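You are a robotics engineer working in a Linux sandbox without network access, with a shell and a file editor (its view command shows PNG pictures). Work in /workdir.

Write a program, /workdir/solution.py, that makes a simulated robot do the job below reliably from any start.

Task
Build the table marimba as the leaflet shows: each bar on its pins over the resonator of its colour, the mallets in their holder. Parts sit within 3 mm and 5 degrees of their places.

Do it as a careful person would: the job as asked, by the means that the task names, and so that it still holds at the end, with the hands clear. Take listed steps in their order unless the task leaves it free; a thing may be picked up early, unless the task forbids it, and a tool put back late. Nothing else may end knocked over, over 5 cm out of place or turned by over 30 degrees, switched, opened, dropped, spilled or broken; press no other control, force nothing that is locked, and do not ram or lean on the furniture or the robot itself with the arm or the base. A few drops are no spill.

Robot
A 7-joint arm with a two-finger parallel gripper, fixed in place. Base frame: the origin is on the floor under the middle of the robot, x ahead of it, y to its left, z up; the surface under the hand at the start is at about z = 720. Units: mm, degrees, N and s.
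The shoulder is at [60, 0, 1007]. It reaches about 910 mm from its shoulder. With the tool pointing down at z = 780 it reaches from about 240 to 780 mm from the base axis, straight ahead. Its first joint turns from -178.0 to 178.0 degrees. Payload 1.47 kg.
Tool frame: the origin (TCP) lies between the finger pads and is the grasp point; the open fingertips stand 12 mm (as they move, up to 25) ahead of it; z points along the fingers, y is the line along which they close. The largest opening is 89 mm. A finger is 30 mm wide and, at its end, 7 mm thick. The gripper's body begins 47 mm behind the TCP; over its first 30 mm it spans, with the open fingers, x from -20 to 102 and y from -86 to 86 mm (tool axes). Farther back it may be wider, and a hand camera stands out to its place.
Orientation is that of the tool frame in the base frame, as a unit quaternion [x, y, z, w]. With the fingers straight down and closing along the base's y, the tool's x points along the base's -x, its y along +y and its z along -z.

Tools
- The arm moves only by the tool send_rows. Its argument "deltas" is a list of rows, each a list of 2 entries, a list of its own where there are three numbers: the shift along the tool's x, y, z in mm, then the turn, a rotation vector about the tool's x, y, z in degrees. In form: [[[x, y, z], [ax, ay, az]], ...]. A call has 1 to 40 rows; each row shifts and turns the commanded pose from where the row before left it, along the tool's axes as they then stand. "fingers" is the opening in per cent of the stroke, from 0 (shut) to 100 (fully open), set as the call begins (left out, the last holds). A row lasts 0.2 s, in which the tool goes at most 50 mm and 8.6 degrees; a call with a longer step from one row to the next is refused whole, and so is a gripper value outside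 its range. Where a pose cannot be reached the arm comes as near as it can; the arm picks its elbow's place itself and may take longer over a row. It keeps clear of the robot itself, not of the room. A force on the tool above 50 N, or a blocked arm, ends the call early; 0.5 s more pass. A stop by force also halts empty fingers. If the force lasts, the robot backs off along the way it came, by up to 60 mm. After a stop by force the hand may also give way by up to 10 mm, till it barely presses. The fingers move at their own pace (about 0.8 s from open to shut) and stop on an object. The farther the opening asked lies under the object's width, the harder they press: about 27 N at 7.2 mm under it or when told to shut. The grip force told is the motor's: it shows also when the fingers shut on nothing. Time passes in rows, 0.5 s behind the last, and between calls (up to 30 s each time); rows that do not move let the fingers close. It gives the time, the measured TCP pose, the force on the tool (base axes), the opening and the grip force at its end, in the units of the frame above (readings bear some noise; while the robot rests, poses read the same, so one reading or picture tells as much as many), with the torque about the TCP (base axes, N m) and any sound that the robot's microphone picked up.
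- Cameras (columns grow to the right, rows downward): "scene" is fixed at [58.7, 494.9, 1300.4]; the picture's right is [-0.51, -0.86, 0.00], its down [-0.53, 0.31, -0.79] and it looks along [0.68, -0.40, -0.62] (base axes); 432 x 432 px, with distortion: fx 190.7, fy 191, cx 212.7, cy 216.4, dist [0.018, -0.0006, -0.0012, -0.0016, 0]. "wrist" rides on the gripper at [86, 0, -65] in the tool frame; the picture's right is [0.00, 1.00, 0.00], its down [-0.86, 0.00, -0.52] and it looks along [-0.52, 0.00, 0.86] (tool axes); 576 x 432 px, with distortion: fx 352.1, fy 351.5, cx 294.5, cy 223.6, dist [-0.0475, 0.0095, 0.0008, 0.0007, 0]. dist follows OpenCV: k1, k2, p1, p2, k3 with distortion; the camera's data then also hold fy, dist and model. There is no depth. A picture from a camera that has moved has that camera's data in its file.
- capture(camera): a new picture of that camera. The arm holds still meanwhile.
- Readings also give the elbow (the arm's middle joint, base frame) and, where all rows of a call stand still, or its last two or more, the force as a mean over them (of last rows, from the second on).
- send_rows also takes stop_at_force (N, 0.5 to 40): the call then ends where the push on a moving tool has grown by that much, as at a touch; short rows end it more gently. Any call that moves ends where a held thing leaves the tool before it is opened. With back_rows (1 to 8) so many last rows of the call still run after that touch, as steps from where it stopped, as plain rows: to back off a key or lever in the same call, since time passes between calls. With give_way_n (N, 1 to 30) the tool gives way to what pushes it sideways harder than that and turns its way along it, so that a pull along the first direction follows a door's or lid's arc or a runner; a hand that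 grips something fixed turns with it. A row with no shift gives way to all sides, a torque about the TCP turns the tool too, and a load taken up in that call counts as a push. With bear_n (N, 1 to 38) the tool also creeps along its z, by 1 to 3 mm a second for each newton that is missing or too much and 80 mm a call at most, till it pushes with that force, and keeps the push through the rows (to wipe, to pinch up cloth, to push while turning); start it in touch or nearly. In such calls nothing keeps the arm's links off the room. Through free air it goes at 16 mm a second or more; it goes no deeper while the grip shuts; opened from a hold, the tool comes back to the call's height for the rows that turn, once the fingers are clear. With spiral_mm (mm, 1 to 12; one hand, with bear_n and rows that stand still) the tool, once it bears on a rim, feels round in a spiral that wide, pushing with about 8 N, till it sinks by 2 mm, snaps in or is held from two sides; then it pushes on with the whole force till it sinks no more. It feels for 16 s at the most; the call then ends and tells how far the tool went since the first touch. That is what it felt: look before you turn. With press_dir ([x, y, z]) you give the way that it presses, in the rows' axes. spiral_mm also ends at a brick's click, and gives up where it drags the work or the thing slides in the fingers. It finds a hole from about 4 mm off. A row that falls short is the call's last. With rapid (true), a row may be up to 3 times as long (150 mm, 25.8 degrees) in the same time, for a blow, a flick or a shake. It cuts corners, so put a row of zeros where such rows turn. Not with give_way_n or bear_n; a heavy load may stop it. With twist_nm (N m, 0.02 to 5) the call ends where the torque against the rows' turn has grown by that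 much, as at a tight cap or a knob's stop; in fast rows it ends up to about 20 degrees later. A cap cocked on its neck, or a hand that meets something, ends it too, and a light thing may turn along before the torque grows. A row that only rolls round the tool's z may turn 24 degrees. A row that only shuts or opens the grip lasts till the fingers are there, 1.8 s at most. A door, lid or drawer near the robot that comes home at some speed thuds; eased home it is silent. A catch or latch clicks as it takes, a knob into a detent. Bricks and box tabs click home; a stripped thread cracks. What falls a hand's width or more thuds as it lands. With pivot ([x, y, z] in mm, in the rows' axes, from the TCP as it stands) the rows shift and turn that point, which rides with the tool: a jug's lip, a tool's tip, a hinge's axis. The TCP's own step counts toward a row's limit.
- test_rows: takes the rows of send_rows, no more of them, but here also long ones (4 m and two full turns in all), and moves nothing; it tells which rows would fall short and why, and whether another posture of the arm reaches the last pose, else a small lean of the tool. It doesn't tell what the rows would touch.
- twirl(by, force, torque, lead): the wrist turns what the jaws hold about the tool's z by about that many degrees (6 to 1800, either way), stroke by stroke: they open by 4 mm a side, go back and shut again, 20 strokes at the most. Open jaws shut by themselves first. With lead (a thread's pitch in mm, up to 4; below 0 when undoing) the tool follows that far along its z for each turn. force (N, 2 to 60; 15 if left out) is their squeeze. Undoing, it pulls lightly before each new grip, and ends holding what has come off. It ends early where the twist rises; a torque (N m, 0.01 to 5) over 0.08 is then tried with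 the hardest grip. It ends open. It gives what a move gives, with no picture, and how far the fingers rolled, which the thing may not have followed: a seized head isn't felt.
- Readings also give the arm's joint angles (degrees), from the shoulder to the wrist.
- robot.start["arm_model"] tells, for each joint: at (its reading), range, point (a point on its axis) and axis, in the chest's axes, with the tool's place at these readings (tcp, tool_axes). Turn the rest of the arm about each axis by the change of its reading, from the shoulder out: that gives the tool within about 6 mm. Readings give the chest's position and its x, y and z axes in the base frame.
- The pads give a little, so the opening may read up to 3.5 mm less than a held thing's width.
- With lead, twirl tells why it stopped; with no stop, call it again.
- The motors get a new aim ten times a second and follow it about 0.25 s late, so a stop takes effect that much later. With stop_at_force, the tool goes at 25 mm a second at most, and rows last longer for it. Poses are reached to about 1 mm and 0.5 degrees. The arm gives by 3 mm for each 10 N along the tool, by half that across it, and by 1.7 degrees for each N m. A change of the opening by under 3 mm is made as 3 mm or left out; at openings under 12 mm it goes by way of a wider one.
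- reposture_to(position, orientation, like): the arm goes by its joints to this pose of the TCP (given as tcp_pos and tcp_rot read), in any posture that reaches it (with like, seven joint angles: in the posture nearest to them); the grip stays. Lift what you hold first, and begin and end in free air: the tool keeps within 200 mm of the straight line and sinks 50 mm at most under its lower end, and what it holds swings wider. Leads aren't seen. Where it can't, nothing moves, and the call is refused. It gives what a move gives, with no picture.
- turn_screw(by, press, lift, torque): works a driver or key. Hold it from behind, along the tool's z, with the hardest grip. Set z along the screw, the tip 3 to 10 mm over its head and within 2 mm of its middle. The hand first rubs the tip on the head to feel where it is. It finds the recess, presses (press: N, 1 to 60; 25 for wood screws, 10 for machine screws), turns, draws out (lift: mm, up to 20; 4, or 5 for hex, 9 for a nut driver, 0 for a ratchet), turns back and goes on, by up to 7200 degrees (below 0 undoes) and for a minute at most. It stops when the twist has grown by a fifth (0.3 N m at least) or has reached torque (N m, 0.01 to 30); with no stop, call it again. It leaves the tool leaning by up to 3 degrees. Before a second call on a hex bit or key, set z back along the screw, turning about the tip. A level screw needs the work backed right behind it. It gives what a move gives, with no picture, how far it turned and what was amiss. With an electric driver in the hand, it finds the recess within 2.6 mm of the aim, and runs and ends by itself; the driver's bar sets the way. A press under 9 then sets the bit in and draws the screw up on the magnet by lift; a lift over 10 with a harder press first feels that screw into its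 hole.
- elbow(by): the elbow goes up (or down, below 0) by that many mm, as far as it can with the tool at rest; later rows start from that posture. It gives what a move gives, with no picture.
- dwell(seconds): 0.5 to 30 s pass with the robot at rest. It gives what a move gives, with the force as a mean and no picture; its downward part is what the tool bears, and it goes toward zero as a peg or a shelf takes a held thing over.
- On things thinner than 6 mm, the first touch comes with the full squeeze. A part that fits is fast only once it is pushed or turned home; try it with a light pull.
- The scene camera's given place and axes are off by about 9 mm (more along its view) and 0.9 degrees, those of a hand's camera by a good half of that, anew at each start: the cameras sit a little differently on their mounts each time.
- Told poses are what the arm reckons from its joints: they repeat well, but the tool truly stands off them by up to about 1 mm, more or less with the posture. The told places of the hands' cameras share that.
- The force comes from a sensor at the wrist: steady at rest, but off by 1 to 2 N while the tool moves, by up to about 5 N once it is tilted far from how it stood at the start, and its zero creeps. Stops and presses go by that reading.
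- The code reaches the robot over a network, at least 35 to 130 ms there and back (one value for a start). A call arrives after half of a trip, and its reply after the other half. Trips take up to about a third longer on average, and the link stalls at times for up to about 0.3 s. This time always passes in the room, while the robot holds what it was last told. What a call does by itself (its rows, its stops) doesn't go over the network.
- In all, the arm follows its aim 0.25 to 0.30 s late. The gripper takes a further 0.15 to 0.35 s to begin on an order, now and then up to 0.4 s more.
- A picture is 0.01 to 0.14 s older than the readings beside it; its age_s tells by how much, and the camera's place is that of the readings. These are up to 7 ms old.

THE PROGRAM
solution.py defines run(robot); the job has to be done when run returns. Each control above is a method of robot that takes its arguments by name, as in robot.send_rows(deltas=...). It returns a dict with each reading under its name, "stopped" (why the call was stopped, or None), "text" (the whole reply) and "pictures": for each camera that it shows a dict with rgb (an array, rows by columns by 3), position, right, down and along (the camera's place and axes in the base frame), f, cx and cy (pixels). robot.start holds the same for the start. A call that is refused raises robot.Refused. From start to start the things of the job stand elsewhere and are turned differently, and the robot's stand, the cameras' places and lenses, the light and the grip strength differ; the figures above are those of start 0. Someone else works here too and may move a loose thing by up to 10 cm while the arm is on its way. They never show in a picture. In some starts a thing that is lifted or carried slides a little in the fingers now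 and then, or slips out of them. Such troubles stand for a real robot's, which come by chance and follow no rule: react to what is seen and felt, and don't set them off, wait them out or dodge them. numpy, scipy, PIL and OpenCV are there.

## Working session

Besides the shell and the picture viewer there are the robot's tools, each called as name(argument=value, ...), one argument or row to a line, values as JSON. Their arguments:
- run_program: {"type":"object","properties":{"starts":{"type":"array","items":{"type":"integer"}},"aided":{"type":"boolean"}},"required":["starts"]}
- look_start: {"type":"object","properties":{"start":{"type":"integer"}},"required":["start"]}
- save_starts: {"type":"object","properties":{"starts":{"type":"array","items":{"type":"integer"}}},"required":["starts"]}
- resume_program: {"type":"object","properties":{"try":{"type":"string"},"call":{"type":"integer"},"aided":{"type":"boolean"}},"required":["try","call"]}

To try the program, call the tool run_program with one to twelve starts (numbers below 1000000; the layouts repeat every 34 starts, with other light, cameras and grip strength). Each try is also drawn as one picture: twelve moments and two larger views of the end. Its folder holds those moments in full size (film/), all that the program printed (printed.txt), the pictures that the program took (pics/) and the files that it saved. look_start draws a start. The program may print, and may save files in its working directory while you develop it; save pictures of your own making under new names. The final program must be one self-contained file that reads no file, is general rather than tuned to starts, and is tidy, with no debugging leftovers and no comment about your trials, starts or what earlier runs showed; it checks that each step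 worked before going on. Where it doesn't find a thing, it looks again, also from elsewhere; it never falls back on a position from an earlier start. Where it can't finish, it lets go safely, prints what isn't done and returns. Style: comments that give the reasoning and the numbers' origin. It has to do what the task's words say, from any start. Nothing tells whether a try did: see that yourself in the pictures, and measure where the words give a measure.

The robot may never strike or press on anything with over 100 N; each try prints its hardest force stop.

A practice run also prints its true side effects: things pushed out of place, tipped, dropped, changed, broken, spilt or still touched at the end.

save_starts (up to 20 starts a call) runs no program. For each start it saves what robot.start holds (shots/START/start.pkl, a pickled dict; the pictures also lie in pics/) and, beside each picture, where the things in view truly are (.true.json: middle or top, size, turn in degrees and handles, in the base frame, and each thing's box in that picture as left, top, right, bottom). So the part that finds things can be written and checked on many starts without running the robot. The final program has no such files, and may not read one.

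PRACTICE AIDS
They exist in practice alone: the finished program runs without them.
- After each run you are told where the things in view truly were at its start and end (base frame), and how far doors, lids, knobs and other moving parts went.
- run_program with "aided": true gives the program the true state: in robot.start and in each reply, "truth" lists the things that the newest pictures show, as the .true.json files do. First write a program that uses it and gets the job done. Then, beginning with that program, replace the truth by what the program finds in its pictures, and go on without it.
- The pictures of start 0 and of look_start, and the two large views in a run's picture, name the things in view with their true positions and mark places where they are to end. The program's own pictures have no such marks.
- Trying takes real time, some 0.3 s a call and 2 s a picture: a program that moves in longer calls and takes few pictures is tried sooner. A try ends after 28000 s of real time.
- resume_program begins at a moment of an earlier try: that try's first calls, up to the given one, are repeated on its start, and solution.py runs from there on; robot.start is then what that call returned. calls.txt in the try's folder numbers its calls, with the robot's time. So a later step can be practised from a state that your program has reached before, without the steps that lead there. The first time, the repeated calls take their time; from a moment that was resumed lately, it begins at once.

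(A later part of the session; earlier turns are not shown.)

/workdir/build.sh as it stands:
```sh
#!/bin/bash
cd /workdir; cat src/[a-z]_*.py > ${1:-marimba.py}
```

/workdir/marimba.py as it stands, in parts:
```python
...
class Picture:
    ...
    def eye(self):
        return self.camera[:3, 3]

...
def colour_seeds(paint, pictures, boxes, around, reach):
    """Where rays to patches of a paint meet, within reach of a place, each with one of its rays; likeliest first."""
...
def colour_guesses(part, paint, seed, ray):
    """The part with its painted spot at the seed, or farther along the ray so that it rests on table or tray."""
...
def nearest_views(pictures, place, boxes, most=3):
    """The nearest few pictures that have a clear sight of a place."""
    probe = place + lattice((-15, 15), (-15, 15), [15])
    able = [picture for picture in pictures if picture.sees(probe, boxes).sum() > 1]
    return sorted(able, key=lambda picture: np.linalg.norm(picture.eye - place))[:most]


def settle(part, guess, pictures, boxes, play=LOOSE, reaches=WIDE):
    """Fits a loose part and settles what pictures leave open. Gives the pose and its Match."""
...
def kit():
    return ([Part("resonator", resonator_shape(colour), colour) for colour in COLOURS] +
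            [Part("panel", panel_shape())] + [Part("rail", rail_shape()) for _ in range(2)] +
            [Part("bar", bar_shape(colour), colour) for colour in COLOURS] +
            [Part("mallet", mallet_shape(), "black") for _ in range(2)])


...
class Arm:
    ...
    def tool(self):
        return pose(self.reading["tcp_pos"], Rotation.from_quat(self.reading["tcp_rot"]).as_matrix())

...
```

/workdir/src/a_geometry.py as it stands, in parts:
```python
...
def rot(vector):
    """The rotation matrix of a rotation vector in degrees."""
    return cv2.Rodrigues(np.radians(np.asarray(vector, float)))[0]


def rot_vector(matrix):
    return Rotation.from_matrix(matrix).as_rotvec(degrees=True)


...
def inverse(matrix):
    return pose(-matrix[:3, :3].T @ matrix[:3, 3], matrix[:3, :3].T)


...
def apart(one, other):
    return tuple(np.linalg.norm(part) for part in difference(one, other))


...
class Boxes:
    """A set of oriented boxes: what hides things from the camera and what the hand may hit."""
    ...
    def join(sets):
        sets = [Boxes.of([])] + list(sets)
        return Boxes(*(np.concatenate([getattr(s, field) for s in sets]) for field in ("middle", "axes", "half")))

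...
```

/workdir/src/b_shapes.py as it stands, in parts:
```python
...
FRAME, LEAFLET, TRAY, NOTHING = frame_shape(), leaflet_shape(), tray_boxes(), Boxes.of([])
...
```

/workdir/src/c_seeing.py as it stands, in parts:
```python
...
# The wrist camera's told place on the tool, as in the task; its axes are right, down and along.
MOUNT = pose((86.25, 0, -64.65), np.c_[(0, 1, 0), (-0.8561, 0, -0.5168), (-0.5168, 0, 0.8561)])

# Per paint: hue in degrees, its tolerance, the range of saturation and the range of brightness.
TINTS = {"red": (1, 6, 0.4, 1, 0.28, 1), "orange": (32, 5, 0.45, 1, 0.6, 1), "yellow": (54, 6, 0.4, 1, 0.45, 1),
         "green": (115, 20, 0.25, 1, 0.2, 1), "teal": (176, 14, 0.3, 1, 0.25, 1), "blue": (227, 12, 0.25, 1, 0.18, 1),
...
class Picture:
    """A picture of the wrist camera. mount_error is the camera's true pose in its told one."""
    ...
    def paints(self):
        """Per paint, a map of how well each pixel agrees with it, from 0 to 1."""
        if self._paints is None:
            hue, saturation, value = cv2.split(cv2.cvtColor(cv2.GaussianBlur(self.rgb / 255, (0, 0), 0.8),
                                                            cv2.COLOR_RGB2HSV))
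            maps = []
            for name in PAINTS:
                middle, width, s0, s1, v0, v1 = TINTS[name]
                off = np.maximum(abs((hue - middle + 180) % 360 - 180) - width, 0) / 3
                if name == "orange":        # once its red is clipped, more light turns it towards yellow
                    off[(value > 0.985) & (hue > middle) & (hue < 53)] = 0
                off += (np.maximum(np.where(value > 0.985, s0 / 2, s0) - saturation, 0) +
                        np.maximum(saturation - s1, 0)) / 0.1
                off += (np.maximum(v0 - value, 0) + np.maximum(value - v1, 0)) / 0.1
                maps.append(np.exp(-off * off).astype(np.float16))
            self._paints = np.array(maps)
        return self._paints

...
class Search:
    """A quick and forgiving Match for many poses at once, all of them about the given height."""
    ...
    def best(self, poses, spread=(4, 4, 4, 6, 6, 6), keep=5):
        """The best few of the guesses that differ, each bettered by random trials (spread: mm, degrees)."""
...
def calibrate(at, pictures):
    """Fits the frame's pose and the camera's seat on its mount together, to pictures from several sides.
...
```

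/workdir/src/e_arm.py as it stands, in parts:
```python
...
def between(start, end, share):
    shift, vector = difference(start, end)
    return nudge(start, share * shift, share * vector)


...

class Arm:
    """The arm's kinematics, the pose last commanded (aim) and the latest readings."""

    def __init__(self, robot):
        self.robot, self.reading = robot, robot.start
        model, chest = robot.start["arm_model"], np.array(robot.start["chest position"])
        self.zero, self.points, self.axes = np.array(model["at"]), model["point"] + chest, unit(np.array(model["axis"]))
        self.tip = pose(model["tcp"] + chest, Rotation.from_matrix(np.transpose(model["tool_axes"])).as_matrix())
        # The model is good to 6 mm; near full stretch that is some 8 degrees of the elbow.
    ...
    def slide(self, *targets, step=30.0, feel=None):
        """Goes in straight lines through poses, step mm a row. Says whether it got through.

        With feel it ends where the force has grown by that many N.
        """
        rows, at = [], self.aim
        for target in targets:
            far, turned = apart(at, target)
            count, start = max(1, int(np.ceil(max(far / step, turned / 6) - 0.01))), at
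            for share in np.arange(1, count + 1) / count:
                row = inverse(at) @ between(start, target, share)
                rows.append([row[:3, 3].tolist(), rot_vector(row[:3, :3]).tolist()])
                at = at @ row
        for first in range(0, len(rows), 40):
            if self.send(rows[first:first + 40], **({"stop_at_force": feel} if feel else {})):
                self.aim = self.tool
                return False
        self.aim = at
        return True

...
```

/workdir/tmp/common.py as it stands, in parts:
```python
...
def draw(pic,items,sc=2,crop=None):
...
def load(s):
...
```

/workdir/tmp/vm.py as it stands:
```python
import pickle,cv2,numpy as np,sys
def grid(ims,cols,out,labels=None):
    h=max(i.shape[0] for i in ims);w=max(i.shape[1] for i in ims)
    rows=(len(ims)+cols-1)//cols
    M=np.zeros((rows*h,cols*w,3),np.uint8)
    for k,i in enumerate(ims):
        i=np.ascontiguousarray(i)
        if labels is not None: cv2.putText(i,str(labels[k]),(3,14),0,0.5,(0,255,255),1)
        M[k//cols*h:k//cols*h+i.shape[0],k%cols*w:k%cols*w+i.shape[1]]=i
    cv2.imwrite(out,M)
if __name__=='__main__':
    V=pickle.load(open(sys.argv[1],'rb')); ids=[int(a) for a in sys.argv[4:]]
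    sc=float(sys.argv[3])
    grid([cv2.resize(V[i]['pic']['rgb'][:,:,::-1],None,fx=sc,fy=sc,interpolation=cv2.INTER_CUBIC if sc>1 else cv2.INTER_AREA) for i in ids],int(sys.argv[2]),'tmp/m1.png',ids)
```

```bash
cd /workdir; cut -c1-230 runs/008_start20/log.txt | head -90; cat > tmp/pv.py <<'E'
from common import *
K={p.name:p.shape for p in kit()}
def getpic(run,n):
    st=pickle.load(open(f'{run}/p{n:03}.pkl','rb'));t=st['told']
    d=dict(rgb=cv2.imdecode(st['rgb'],1),f=st['focal'][0],fy=st['focal'][1],cx=st['centre'][0],cy=st['centre'][1],dist=st['dist'],right=t[:3,0],down=t[:3,1],along=t[:3,2],position=t[:3,3])
    return Picture(d,st['opening'],st['E']),st
def items(p,st):
    it=[(K[n],a) for n,a,d in st['parts'] if a is not None]
    if st['frame'] is not None: it.append((FRAME,st['frame']))
    if st['held']: it.append((K[st['held']],p.tool@inverse(st['hold'])))
    return it
if __name__=='__main__':
    run=glob.glob(f'runs/{sys.argv[1]}*')[0];sc=float(sys.argv[2]);ids=[int(a) for a in sys.argv[4:]]
    ims=[]
    for n in ids:
        p,st=getpic(run,abs(n));ims.append(draw(p,items(p,st) if n>0 else [],sc))
    grid(ims,int(sys.argv[3]),'tmp/o.png',ids)
E
```

```text
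[4]   pic 1 lag [ 0.64  0.01  0.25  0.25  0.21 -0.12] q [  0. -34.  -0. 126.   0.  57.   0.]
[7]   pic 2 lag [ 0.88  1.02 -0.41  0.04  0.13 -0.19] q [ 41.  -3.   4. 114. -30.  46.  62.]
[10]   pic 3 lag [ 1.   -0.01 -0.28 -0.23 -0.01  0.05] q [ 32.  22.   0.  83.  13.  58. -43.]
[11]   pic 4 lag [ 0.54 -0.88 -0.52  0.01  0.03  0.07] q [ 17.  10.   0.  96.  -4.  68. -71.]
[14]   pic 5 lag [-0.1  -0.18  0.18  0.11 -0.03 -0.11] q [  -5.    3.   -8.  106.   26.   73. -158.]
[18]   pic 6 lag [ 0.43  0.24 -0.15  0.21  0.06  0.07] q [  2. -34.  -0. 146.  -1.  43.   2.]
[20]   pic 7 lag [ 0.7  -0.68  0.39  0.26  0.02 -0.09] q [-11.  11.  -4.  95.   5.  69.  73.]
[23]   pic 8 lag [ 1.2   1.65  0.01  0.09  0.06 -0.04] q [-29.  19.   1.  85. -16.  61.  48.]
[26]   pic 9 lag [ 0.66 -0.05 -0.26 -0.04 -0.11 -0.09] q [-43.  -6.   2. 118.  29.  44. -59.]
[26] frame [625.31  14.72 720.29] [ 0.02  0.03 -0.08] E [ 1.3  -6.8   7.52 -0.39 -0.45  0.75] leaflet [781.88  43.1  725.59]
[26]   located; missing ['purple resonator']
[26] RED RESONATOR [640. 309. 835.] cost 2.5 w32/46 tilt 0/0 drop 0 final True hold [ 0.    0.   15.92]
[62]   pic 10 lag [ 0.52  0.75  0.95  0.03  0.01 -0.03] q [ 28.  41.  -0.  65.   0.  74. -62.]
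[62]   located; missing ['purple resonator']
[62]   approach: moved [ 0.18  0.17 -0.19  0.    0.   -0.42]
[72]   took: width 32.0 25.7 F [-0.1, 0.1, -0.4]
[76]   pic 11 lag [ 0.37 -0.1  -0.69 -0.1   0.12 -0.11] q [ 14.  22.   0.  86.  -0.  72. -75.]
[76]   held: change [-0.16  0.26  0.46  0.24  0.04  0.09] edges 0.81 paint 1.00 n 71
[76]   line 0 miss [0.59 0.14] [  -0.77   -0.06 -104.03] [ 0.06 -0.36  0.21] frame [-0.04 -0.33 -0.17 -0.   -0.    0.01]
[84]   stop: stopped in row 4: the force on the tool changed by as much as was asked; the commanded pose now lies on the row's line, as far along as the tool got F [0.0, 0.0, 0.7] T [-0.02, 0.02, -0.01] w 32.0
[84]   lowered False [ 0.6   0.01  2.16  0.08  0.17 -0.29] F [0.0, 0.0, 0.7] T [-0.02, 0.02, -0.01]
[88]   pic 12 lag [ 0.11  0.49 -0.82 -0.02 -0.44  0.33] q [ 14.  22.   2.  87.  -1.  70. -75.]
[88]   held: change [ 0.17  0.08 -0.13  0.04 -0.02 -0.07] edges 0.87 paint 1.00 n 71
[88]   line 0 miss [0.98 1.19] [  -0.07   -0.96 -104.42] [ 0.04  0.4  -0.41] frame [ 0.13 -0.3  -0.1  -0.   -0.   -0.01]
[89]   pic 13 lag [ 0.1  -0.2  -1.05 -0.08 -0.05  0.22] q [ 14.  22.   2.  87.  -1.  71. -75.]
[89]   held: change [-0.2   0.16  0.17  0.2   0.1   0.13] edges 0.80 paint 1.00 n 76
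[89]   line 1 miss [1.   1.14] [ -0.45   1.   -97.68] [-0.02 -0.6   0.22] frame [-0.15 -0.2  -0.2   0.   -0.   -0.02]
[91]   pic 14 lag [ 0.18  0.52 -0.99 -0.05 -0.15  0.02] q [ 14.  22.   2.  88.  -1.  70. -74.]
[91]   held: change [-0.07  0.03  0.08 -0.04 -0.03 -0.46] edges 0.80 paint 1.00 n 76
[91]   line 2 miss [0.58 0.59] [  0.18  -0.56 -98.  ] [-0.01  0.14 -0.25] frame [ 0.15 -0.12 -0.21  0.   -0.   -0.01]
[98]   stop: stopped in row 4: the force on the tool changed by as much as was asked; the commanded pose now lies on the row's line, as far along as the tool got F [-0.5, 0.0, 1.0] T [-0.02, -0.04, 0.0] w 32.0
[98]   lowered True [ 0.29 -0.2   1.68 -0.07 -0.3   0.26] F [-0.5, 0.0, 1.0] T [-0.02, -0.04, 0.0]
[101]   pic 15 lag [ 1.03  0.14  0.07  0.07 -0.05 -0.01] q [ 13.  23.   2.  91.  -1.  66. -74.]
[101]   placed: edges 0.89 paint 1.00 n 57 [ 1.52 -1.71  0.13  0.95 -0.69  1.01]
[101] ORANGE RESONATOR [ 640. -245.  826.] cost 2.3 w32/46 tilt 0/0 drop 0 final True hold [ 0.    0.   15.92]
[110]   pic 16 lag [ 0.59 -0.19  0.84 -0.05  0.24  0.1 ] q [-22.  34.  -1.  78.   0.  68. -23.]
[110]   located; missing ['purple resonator']
[110]   approach: moved [-0.44 -0.37  0.23  0.   -0.   -0.13]
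[118]   took: width 32.0 25.6 F [-0.4, 0.2, -0.5]
[125]   pic 17 lag [ 0.47 -0.41  0.08  0.06  0.   -0.24] q [  9.  20.   1.  90.  -0.  70. -79.]
[125]   held: change [ 0.95  0.3  -1.88 -0.12  1.07  0.  ] edges 0.77 paint 0.11 n 77
[125]   line 0 miss [1.01 2.24] [ -0.44  -0.38 -98.81] [-1.12  0.12  0.18] frame [ 0.19 -0.07  0.12  0.01  0.   -0.06]
[126]   pic 18 lag [ 0.89  0.14  0.1  -0.01  0.14 -0.05] q [ 10.  21.   1.  90.  -2.  69. -78.]
[126]   held: change [-0.09  0.03  0.04  0.06  0.08  0.17] edges 0.74 paint 0.11 n 77
[126]   line 1 miss [0.36 0.22] [ -0.4   -0.2  -89.99] [-0.   -0.2  -0.01] frame [ 0.29  0.17  0.1   0.01  0.   -0.05]
[133]   stop: stopped in row 4: the force on the tool changed by as much as was asked; the commanded pose now lies on the row's line, as far along as the tool got F [0.0, 0.5, 1.0] T [-0.01, 0.01, 0.0] w 32.0
[133]   lowered False [ 0.43  0.62  3.56 -0.12 -0.19  0.07] F [0.0, 0.5, 1.0] T [-0.01, 0.01, 0.0]
[138]   pic 19 lag [ 0.32 -0.34 -1.37 -0.07  0.01 -0.01] q [  9.  21.   2.  90.  -2.  70. -78.]
[138]   held: change [ 0.09  0.04 -0.05  0.08 -0.01  0.35] edges 0.73 paint 0.12 n 77
[138]   line 0 miss [0.32 0.21] [ -0.11  -0.36 -95.44] [ 0.1  -0.08  0.37] frame [ 0.28 -0.57  0.21  0.01  0.    0.01]
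[145]   stop: stopped in row 4: the force on the tool changed by as much as was asked; the commanded pose now lies on the row's line, as far along as the tool got F [-0.5, 0.4, 1.1] T [0.0, -0.06, 0.0] w 32.0
[145]   lowered False [ 0.22  0.49  2.02 -0.03  0.08 -0.29] F [-0.5, 0.4, 1.1] T [0.0, -0.06, 0.0]
[148]   pic 20 lag [ 0.7  -0.95  0.18  0.18  0.11  0.2 ] q [  8.  21.   3.  90.  -2.  70. -79.]
[148]   held: change [ 0.02 -0.05 -0.03 -0.07  0.04 -0.  ] edges 0.72 paint 0.10 n 77
[148]   line 0 miss [0.87 0.85] [ -0.9    0.12 -96.96] [-0.21 -0.05 -0.15] frame [-0.17 -0.79  0.23  0.01 -0.    0.06]
[156]   stop: stopped in row 4: the force on the tool changed by as much as was asked; the commanded pose now lies on the row's line, as far along as the tool got F [-0.7, 0.1, 1.3] T [-0.05, -0.04, 0.0] w 32.0
[156]   lowered False [ 0.75 -0.    3.69  0.43  0.12  0.36] F [-0.7, 0.1, 1.3] T [-0.05, -0.04, 0.0]
[159]   pic 21 lag [-0.11  0.43 -0.62 -0.35 -0.16 -0.29] q [  8.  20.   4.  90.  -3.  69. -78.]
[159]   held: change [ 0.16  0.06 -0.11  0.1  -0.02  0.4 ] edges 0.71 paint 0.11 n 79
[159]   line 0 miss [1.29 0.95] [ -0.5   -1.35 -96.54] [0.38 0.06 0.82] frame [-0.34 -0.73 -0.07  0.01 -0.    0.12]
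[161]   pic 22 lag [-0.77 -0.15 -0.58 -0.4   0.01 -0.14] q [  8.  20.   4.  91.  -3.  68. -79.]
[161]   held: change [-0.03  0.02  0.03  0.14 -0.02  0.22] edges 0.72 paint 0.10 n 79
[161]   line 1 miss [1.06 1.4 ] [  0.79   0.49 -89.78] [ 0.07 -0.3   0.04] frame [-0.21 -0.84  0.17  0.01 -0.    0.09]
[162]   pic 23 lag [-0.43  0.14 -0.71 -0.13 -0.04 -0.21] q [  8.  20.   4.  92.  -2.  68. -79.]
[162]   held: change [-0.11 -0.01  0.09  0.06 -0.02  0.11] edges 0.77 paint 0.09 n 79
[162]   line 2 miss [0.51 0.61] [ -0.51   0.05 -89.49] [-0.26 -0.01  0.2 ] frame [-0.34 -0.61  0.46  0.01 -0.    0.1 ]
[170]   stop: stopped in row 4: the force on the tool changed by as much as was asked; the commanded pose now lies on the row's line, as far along as the tool got F [-0.2, 1.1, 0.8] T [0.09, -0.03, -0.01] w 32.0
[170]   lowered False [-0.69  1.04  2.47 -0.26  0.09 -0.36] F [-0.2, 1.1, 0.8] T [0.09, -0.03, -0.01]
[172]   ! put the orange resonator does not go in
[182] Traceback (most recent call last):
  File "solution.py", line 1641, in install
    self.put(places, final)
    ~~~~~~~~^^^^^^^^^^^^^^^
  File "solution.py", line 1684, in g
    r = f(self, *a, **k)
  File "solution.py", line 1599, in put
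    raise Trouble(f"the {part.name} does not go in")
<run_path>.Trouble: the orange resonator does not go in

During handling of the above exception, another exception occurred:

Traceback (most recent call last):
  File "solution.py", line 1733, in run
    _run(robot)
    ~~~~^^^^^^^
  File "solution.py", line 1665, in run
    job.build()
    ~~~~~~~~~^^
  File "solution.py", line 1657, in build
    self.install(part)
```

```bash
cd /workdir; wc -l src/* marimba.py; sed -n 28,50p runs/008_start20/calls.txt | cut -c1-200; python tmp/pv.py 008 1.5 2 11 15 17 16
```

```text
   151 src/a_geometry.py
   250 src/b_shapes.py
   322 src/c_seeing.py
   192 src/d_finding.py
   133 src/e_arm.py
   175 src/f_grips.py
   446 src/g_job.py
  1669 marimba.py
  3338 total
28 74.7 s reposture_to
29 75.9 s send_rows
30 76.0 s capture
31 77.0 s send_rows
32 82.1 s send_rows
33 83.7 s send_rows
34 86.7 s send_rows
35 87.6 s send_rows
36 87.6 s capture
37 89.1 s send_rows
38 89.2 s capture
39 90.8 s send_rows
40 90.9 s capture
41 92.0 s send_rows
42 96.8 s send_rows
43 98.4 s send_rows
44 99.6 s send_rows
45 101.4 s send_rows
46 101.5 s capture
47 104.8 s send_rows
48 105.6 s send_rows
49 108.2 s reposture_to
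50 109.9 s send_rows
```

View /workdir/tmp/o.png

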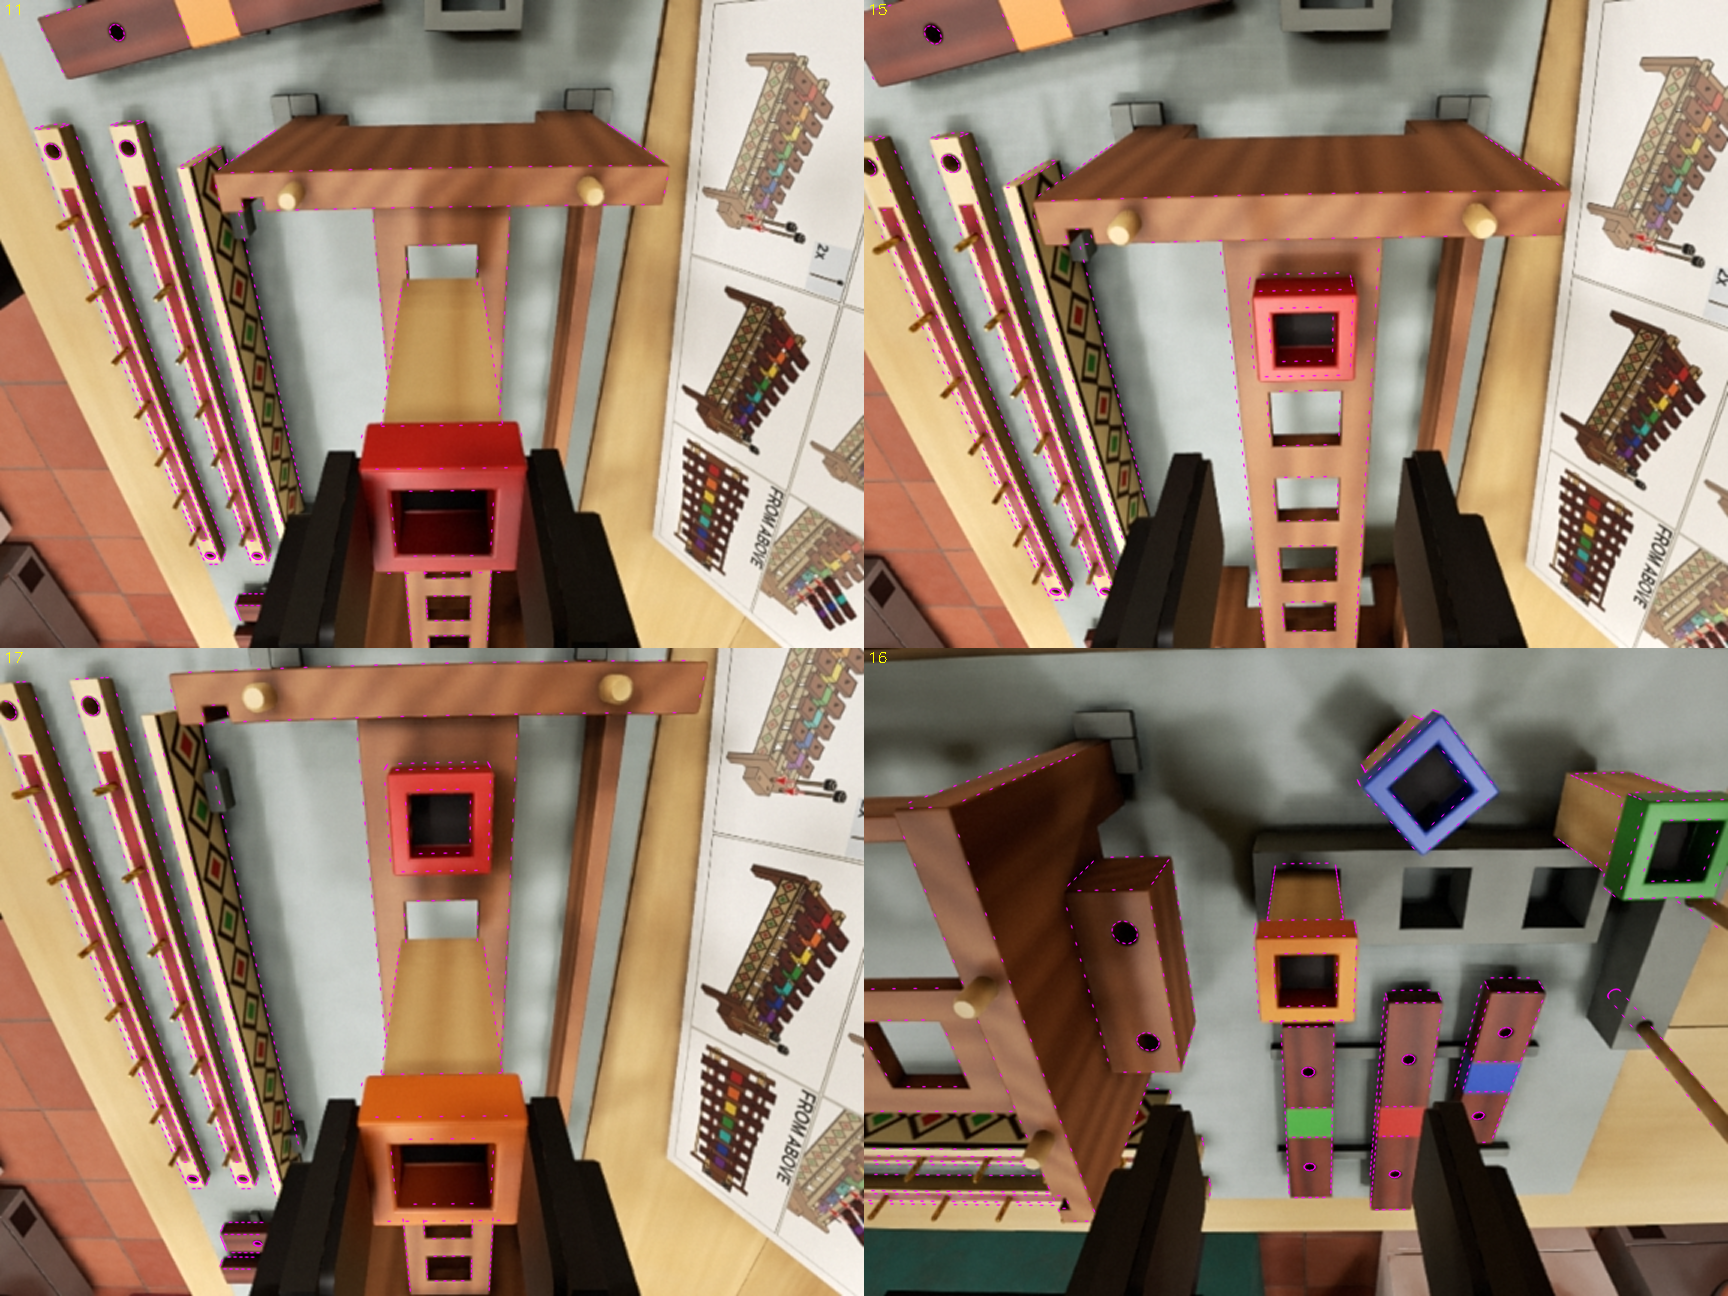

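```bash
cd /workdir; cat marimba.py > solution.py; cat >> solution.py <<'E'
np.set_printoptions(precision=2, suppress=True, linewidth=200)
def run(robot):
    r=robot.start
    print(r['tcp_pos'],r['force'])
    for k in range(8):
        r=robot.send_rows(deltas=[[[0,0,1.2],[0,0,0]],[[0,0,0],[0,0,0]],[[0,0,0],[0,0,0]],[[0,0,0],[0,0,0]]])
        print(r['tcp_pos'],r['force'],r['torque'])
    p=Picture(robot.capture(camera='wrist')['pictures']['wrist'],32,np.eye(4));print(p.tool[:3,3])
    for step,f in((2,5),(1,4),(3,8)):
        r=robot.send_rows(deltas=[[[0,0,-12],[0,0,0]]]);z=r['tcp_pos'][2]
        r=robot.send_rows(deltas=[[[0,0,step],[0,0,0]]]*(16//step),stop_at_force=f)
        print(z,step,f,r['tcp_pos'],r['force'],r['stopped'][:20])
    print(r['text'])
    r=robot.send_rows(deltas=[[[0,0,0],[0,0,0]]]*5,bear_n=6);print(r['text'])
E
```

```text
(no output)
```

resume_program(
  try="008_start20",
  call=32,
)

```text
start 20: the program crashed; ended at 103 s after 15 calls; force stops 0; side effects: marimba red pipe is still touched; picture: runs/009_start20/film.png
truly, at the start (base frame, mm): red resonator middle [640.0, 310.0, 781.0], turned -90.0 degrees; red marimba bar middle [493.0, -300.0, 742.0], turned -90.0 degrees; orange resonator middle [640.0, -245.0, 777.0], turned -90.0 degrees; orange marimba bar middle [516.0, 245.0, 742.0], turned -80.0 degrees; yellow resonator middle [698.0, 438.0, 773.0], turned -164.0 degrees; yellow marimba bar middle [509.0, 327.0, 742.0], turned -84.0 degrees; green resonator middle [677.0, -365.0, 769.0], turned 1.0 degrees; green marimba bar middle [493.0, -245.0, 742.0], turned -90.0 degrees; teal resonator middle [700.0, 288.0, 765.0], turned 177.0 degrees; teal marimba bar middle [478.0, 472.0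, 736.0], turned 155.0 degrees; blue resonator middle [693.0, -286.0, 761.0], turned 133.0 degrees; blue marimba bar middle [527.0, -348.0, 742.0], turned 89.0 degrees; purple resonator middle [640.0, 365.0, 757.0], turned -90.0 degrees; purple marimba bar middle [378.0, 331.0, 726.0], turned -179.0 degrees; inlaid front panel middle [501.0, 10.0, 753.0], turned -90.0 degrees; pin rail middle [457.0, 10.0, 745.0], turned -90.0 degrees
truly, at the end (base frame, mm): red resonator middle [626.0, 150.0, 805.0], turned -90.0 degrees; red marimba bar middle [493.0, -300.0, 742.0], turned -90.0 degrees; orange resonator middle [640.0, -245.0, 777.0], turned -90.0 degrees; orange marimba bar middle [516.0, 245.0, 742.0], turned -80.0 degrees; yellow resonator middle [698.0, 438.0, 773.0], turned -164.0 degrees; yellow marimba bar middle [509.0, 327.0, 742.0], turned -84.0 degrees; green resonator middle [677.0, -365.0, 769.0], turned 1.0 degrees; green marimba bar middle [493.0, -245.0, 742.0], turned -90.0 degrees; teal marimba bar middle [479.0, 472.0, 736.0], turned 155.0 degrees; blue resonator middle [693.0, -286.0, 761.0], turned 133.0 degrees; blue marimba bar middle [527.0, -348.0, 742.0], turned 89.0 degrees; purple resonator middle [640.0, 365.0, 757.0], turned -90.0 degrees; purple marimba bar middle [378.0, 331.0, 726.0], turned -179.0 degrees; inlaid front panel middle [501.0, 10.0, 753.0], turned -90.0 degrees; pin rail middle [457.0, 10.0, 745.0], turned -90.0 degrees; marimba mallet middle [640.0, -415.0, 808.0], turned -90.0 degrees
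[625.1, 149.2, 879.0] [0.2, 0.1, 0.1]
[625.0, 149.2, 878.3] [0.3, -0.1, 0.0] [0.0, 0.05, -0.01]
[625.2, 149.2, 877.1] [0.3, -0.6, 0.2] [0.08, 0.05, 0.0]
[625.2, 149.3, 876.1] [0.1, -0.6, 0.0] [0.07, 0.03, 0.0]
[625.2, 149.2, 875.1] [0.3, -0.5, 0.9] [0.07, 0.0, 0.0]
[625.3, 149.3, 875.1] [-1.0, -0.8, 4.2] [0.02, 0.06, -0.02]
[625.4, 149.4, 875.0] [-1.8, -1.1, 5.4] [0.0, 0.1, -0.03]
[625.5, 149.4, 875.0] [-2.7, -1.3, 7.3] [-0.02, 0.13, -0.03]
[625.6, 149.5, 875.0] [-3.6, -1.5, 8.8] [-0.03, 0.16, -0.03]
[626.12 149.71 874.97]
882.5 2 5 [625.6, 149.4, 875.3] [0.0, -0.3, 0.9] stopped in row 6: th
887.6 1 4 [625.1, 149.3, 875.4] [-0.2, 0.0, 0.8] stopped in row 15: t
Traceback (most recent call last):
  File "solution.py", line 1681, in run
    print(z,step,f,r['tcp_pos'],r['force'],r['stopped'][:20])
                                           ~~~~~~~~~~~~^^^^^
TypeError: 'NoneType' object is not subscriptable
```

```bash
cd /workdir; python - <<'E'
s=open('src/e_arm.py').read()
s=s.replace('''        rows, at = [], self.aim
        for target in targets:
            far, turned = apart(at, target)
            count, start = max(1, int(np.ceil(max(far / step, turned / 6) - 0.01))), at
            for share in np.arange(1, count + 1) / count:
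                row = inverse(at) @ between(start, target, share)
                rows.append([row[:3, 3].tolist(), rot_vector(row[:3, :3]).tolist()])
                at = at @ row
''','''        way = [self.aim]
        for target in targets:
            far, turned = apart(way[-1], target)
            count, start = max(1, int(np.ceil(max(far / step, turned / 6) - 0.01))), way[-1]
            way += [between(start, target, share) for share in np.arange(1, count + 1) / count]
        rows = rows_along(way)
''').replace("        self.aim = at\n","        self.aim = targets[-1]\n")
s=s.replace('''class Arm:''','''def rows_along(way):
    steps = [inverse(one) @ other for one, other in zip(way, way[1:])]
    return [[step[:3, 3].tolist(), rot_vector(step[:3, :3]).tolist()] for step in steps]


class Arm:''')
open('src/e_arm.py','w').write(s)
s=open('src/c_seeing.py').read()
s=s.replace("np.c_[(0, 1, 0), (-0.8561, 0, -0.5168), (-0.5168, 0, 0.8561)])","rot(-31.12 * Y) @ rot(90 * Z))")
s=s.replace('''                if name == "orange":        # once its red is clipped, more light turns it towards yellow
                    off[(value > 0.985) & (hue > middle) & (hue < 53)] = 0
''','''                if name == "orange":        # shade turns it towards red, and glare towards yellow
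                    off[(saturation > 0.72) & (value > 0.45) & (hue > 19) & (hue < middle)] = 0
                    off[(value > 0.985) & (hue > middle) & (hue < 53)] = 0
''').replace('"orange": (32, 5, 0.45, 1, 0.6, 1)','"orange": (32, 5, 0.45, 1, 0.5, 1)')
open('src/c_seeing.py','w').write(s)
E
./build.sh; cat > tmp/t13.py <<'E'
from pv import *
run=glob.glob(f'runs/{sys.argv[1]}*')[0];name=sys.argv[2]
P=[getpic(run,n)[0] for n in range(1,10)];st=getpic(run,10)[1]
T,E=calibrate(st['frame'],P)
part=[p for p in kit() if p.name==name][0]
B=Boxes.join([FRAME.boxes.at(T),TRAY.at(T)])
c=np.array(eval(sys.argv[3]),float)
for seed,ray in colour_seeds(part.colour,P,B,T[:3,3],750):
    V=nearest_views(P,seed,B);G=colour_guesses(part,part.colour,seed,ray)
    if not V: continue
    g,sc=Search(part.shape,V,B,np.median(G[:,2,3])).best(G,keep=3)
    print(seed,[P.index(v) for v in V],sc)
    if np.linalg.norm(seed-c)<50:
        for a in g:
            V=nearest_views(P,a[:3,3],B,4);b,m=settle(part,a,V,B);print('   ',a[:3,3],a[:3,2],b[:3,3],b[:3,2],round(m.edges,2),round(m.paint,2),m.count)
        grid([draw(p,[(part.shape,b)],3,(c,160)) for p in V],4,'tmp/o.png')
E
python tmp/t13.py 008 "purple resonator" 640,365,780
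```

```text
[379.74 330.04 735.  ] [2, 1, 5] [1.09 1.08 1.07]
[640.31 364.95 786.  ] [2, 1, 0] [1.42 1.41 1.39]
    [638.73 363.23 791.12] [-0.05  0.03  1.  ] [640.08 364.44 787.64] [ 0. -0.  1.] 0.69 0.5 222
    [640.51 363.23 788.75] [-0.   -0.14  0.99] [640.15 364.37 787.28] [ 0. -0.  1.] 0.69 0.5 222
    [638.5  364.99 787.34] [-0.04  0.09  0.99] [640.17 364.36 787.21] [ 0. -0.  1.] 0.69 0.5 222
[645.97 366.05 759.  ] [2, 1, 0] [1.4  1.37 1.35]
    [640.64 364.71 788.28] [-0.07 -0.17  0.98] [640.16 364.37 787.28] [ 0. -0.  1.] 0.69 0.5 222
    [640.14 363.26 787.85] [ 0.05 -0.    1.  ] [640.24 364.33 787.  ] [ 0. -0.  1.] 0.69 0.5 222
    [639.   366.08 790.83] [0.02 0.16 0.99] [640.05 364.47 787.79] [0. 0. 1.] 0.68 0.5 221
[1001.27  -32.19  726.  ] [6, 3, 4] [0.99 0.96 0.92]
```

```bash
cd /workdir && ls -la . src tmp runs && cat mk.sh build.sh && wc -l src/*
```

```text
.:
total 224
drwxr-xr-x  8 agent agent  4096 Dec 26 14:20 .
drwxr-xr-x 22 root  root   4096 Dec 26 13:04 ..
-rwxr-xr-x  1 agent agent    63 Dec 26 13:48 build.sh
-rw-r--r--  1 agent agent 89519 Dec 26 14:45 marimba.py
-rwxr-xr-x  1 agent agent   150 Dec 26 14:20 mk.sh
drwxr-xr-x  2 agent agent  4096 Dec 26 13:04 pics
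drwxr-xr-x 20 agent agent  4096 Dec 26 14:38 runs
drwxr-xr-x 36 agent agent  4096 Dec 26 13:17 shots
-rw-r--r--  1 agent agent 90155 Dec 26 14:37 solution.py
drwxr-xr-x  2 agent agent  4096 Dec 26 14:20 src
drwxr-xr-x  3 agent agent  4096 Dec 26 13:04 start0
drwxr-xr-x  2 agent agent  4096 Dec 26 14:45 tmp

runs:
total 80
drwxr-xr-x 20 agent agent 4096 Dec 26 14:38 .
drwxr-xr-x  8 agent agent 4096 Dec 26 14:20 ..
drwxr-xr-x  3 agent agent 4096 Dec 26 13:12 002_start1
drwxr-xr-x  4 agent agent 4096 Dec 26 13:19 004_start16
drwxr-xr-x  4 agent agent 4096 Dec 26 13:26 005_start21
drwxr-xr-x  4 agent agent 4096 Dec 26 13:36 006_start0
drwxr-xr-x  4 agent agent 4096 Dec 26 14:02 007_start11
drwxr-xr-x  4 agent agent 4096 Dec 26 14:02 007_start15
drwxr-xr-x  4 agent agent 4096 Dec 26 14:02 007_start17
drwxr-xr-x  4 agent agent 4096 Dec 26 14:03 007_start20
drwxr-xr-x  4 agent agent 4096 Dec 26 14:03 007_start23
drwxr-xr-x  4 agent agent 4096 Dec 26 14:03 007_start27
drwxr-xr-x  4 agent agent 4096 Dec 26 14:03 007_start29
drwxr-xr-x  4 agent agent 4096 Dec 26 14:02 007_start3
drwxr-xr-x  4 agent agent 4096 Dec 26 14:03 007_start30
drwxr-xr-x  4 agent agent 4096 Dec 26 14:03 007_start32
drwxr-xr-x  4 agent agent 4096 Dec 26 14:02 007_start5
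drwxr-xr-x  4 agent agent 4096 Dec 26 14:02 007_start8
drwxr-xr-x  4 agent agent 4096 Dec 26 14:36 008_start20
drwxr-xr-x  4 agent agent 4096 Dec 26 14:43 009_start20

src:
total 112
drwxr-xr-x 2 agent agent  4096 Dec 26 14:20 .
drwxr-xr-x 8 agent agent  4096 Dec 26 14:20 ..
-rw-r--r-- 1 agent agent  6403 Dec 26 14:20 a_geometry.py
-rw-r--r-- 1 agent agent 12352 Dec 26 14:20 b_shapes.py
-rw-r--r-- 1 agent agent 18811 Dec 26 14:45 c_seeing.py
-rw-r--r-- 1 agent agent 11051 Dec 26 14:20 d_finding.py
-rw-r--r-- 1 agent agent  6168 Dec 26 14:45 e_arm.py
-rw-r--r-- 1 agent agent 10131 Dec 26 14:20 f_grips.py
-rw-r--r-- 1 agent agent 24603 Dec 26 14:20 g_job.py

tmp:
total 11212
drwxr-xr-x 2 agent agent    4096 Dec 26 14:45 .
drwxr-xr-x 8 agent agent    4096 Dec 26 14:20 ..
-rw-r--r-- 1 agent agent    2414 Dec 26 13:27 ba.py
-rw-r--r-- 1 agent agent    1449 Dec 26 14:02 common.py
-rw-r--r-- 1 agent agent    3687 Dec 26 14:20 debug.py
-rw-r--r-- 1 agent agent    5057 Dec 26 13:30 ef.py
-rw-r--r-- 1 agent agent    4020 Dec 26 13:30 fit21.pkl
-rw-r--r-- 1 agent agent    2985 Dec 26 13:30 fitframe.py
-rw-r--r-- 1 agent agent     429 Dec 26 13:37 grip.py
-rw-r--r-- 1 agent agent    1806 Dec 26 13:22 kin.py
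-rw-r--r-- 1 agent agent 4238867 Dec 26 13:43 m1.png
-rw-r--r-- 1 agent agent 1872751 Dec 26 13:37 m2.png
-rw-r--r-- 1 agent agent 4222640 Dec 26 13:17 m3.png
-rw-r--r-- 1 agent agent     701 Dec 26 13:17 mont.py
-rw-r--r-- 1 agent agent    1319 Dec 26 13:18 motion.py
-rw-r--r-- 1 agent agent  430574 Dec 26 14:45 o.png
-rw-r--r-- 1 agent agent    1828 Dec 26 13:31 ortho.py
-rw-r--r-- 1 agent agent    6682 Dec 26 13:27 poses21.pkl
-rw-r--r-- 1 agent agent     887 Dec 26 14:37 pv.py
-rw-r--r-- 1 agent agent     293 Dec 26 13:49 s1.py
-rw-r--r-- 1 agent agent  561558 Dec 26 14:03 stats.pkl
-rw-r--r-- 1 agent agent     874 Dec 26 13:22 t1.py
-rw-r--r-- 1 agent agent     841 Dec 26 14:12 t10.py
-rw-r--r-- 1 agent agent    1522 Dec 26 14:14 t11.py
-rw-r--r-- 1 agent agent     961 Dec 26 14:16 t12.py
-rw-r--r-- 1 agent agent     840 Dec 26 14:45 t13.py
-rw-r--r-- 1 agent agent    1031 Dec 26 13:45 t2.py
-rw-r--r-- 1 agent agent     666 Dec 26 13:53 t3.py
-rw-r--r-- 1 agent agent     542 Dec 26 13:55 t4.py
-rw-r--r-- 1 agent agent    1744 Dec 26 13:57 t5.py
-rw-r--r-- 1 agent agent    1882 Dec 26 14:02 t6.py
-rw-r--r-- 1 agent agent     785 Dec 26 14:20 t7.py
-rw-r--r-- 1 agent agent     657 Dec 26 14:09 t8.py
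-rw-r--r-- 1 agent agent     726 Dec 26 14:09 t9.py
-rw-r--r-- 1 agent agent     538 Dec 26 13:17 tab.py
-rw-r--r-- 1 agent agent     723 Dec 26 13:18 tab2.py
-rw-r--r-- 1 agent agent    2930 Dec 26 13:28 tri.py
-rw-r--r-- 1 agent agent     765 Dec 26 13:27 vm.py
#!/bin/bash
cd /workdir; ./build.sh; cat marimba.py tmp/debug.py > solution.py; python -m pyflakes marimba.py 2>/dev/null; python -c "import marimba"
#!/bin/bash
cd /workdir; cat src/[a-z]_*.py > ${1:-marimba.py}
  151 src/a_geometry.py
  250 src/b_shapes.py
  323 src/c_seeing.py
  192 src/d_finding.py
  136 src/e_arm.py
  175 src/f_grips.py
  446 src/g_job.py
 1673 total
```

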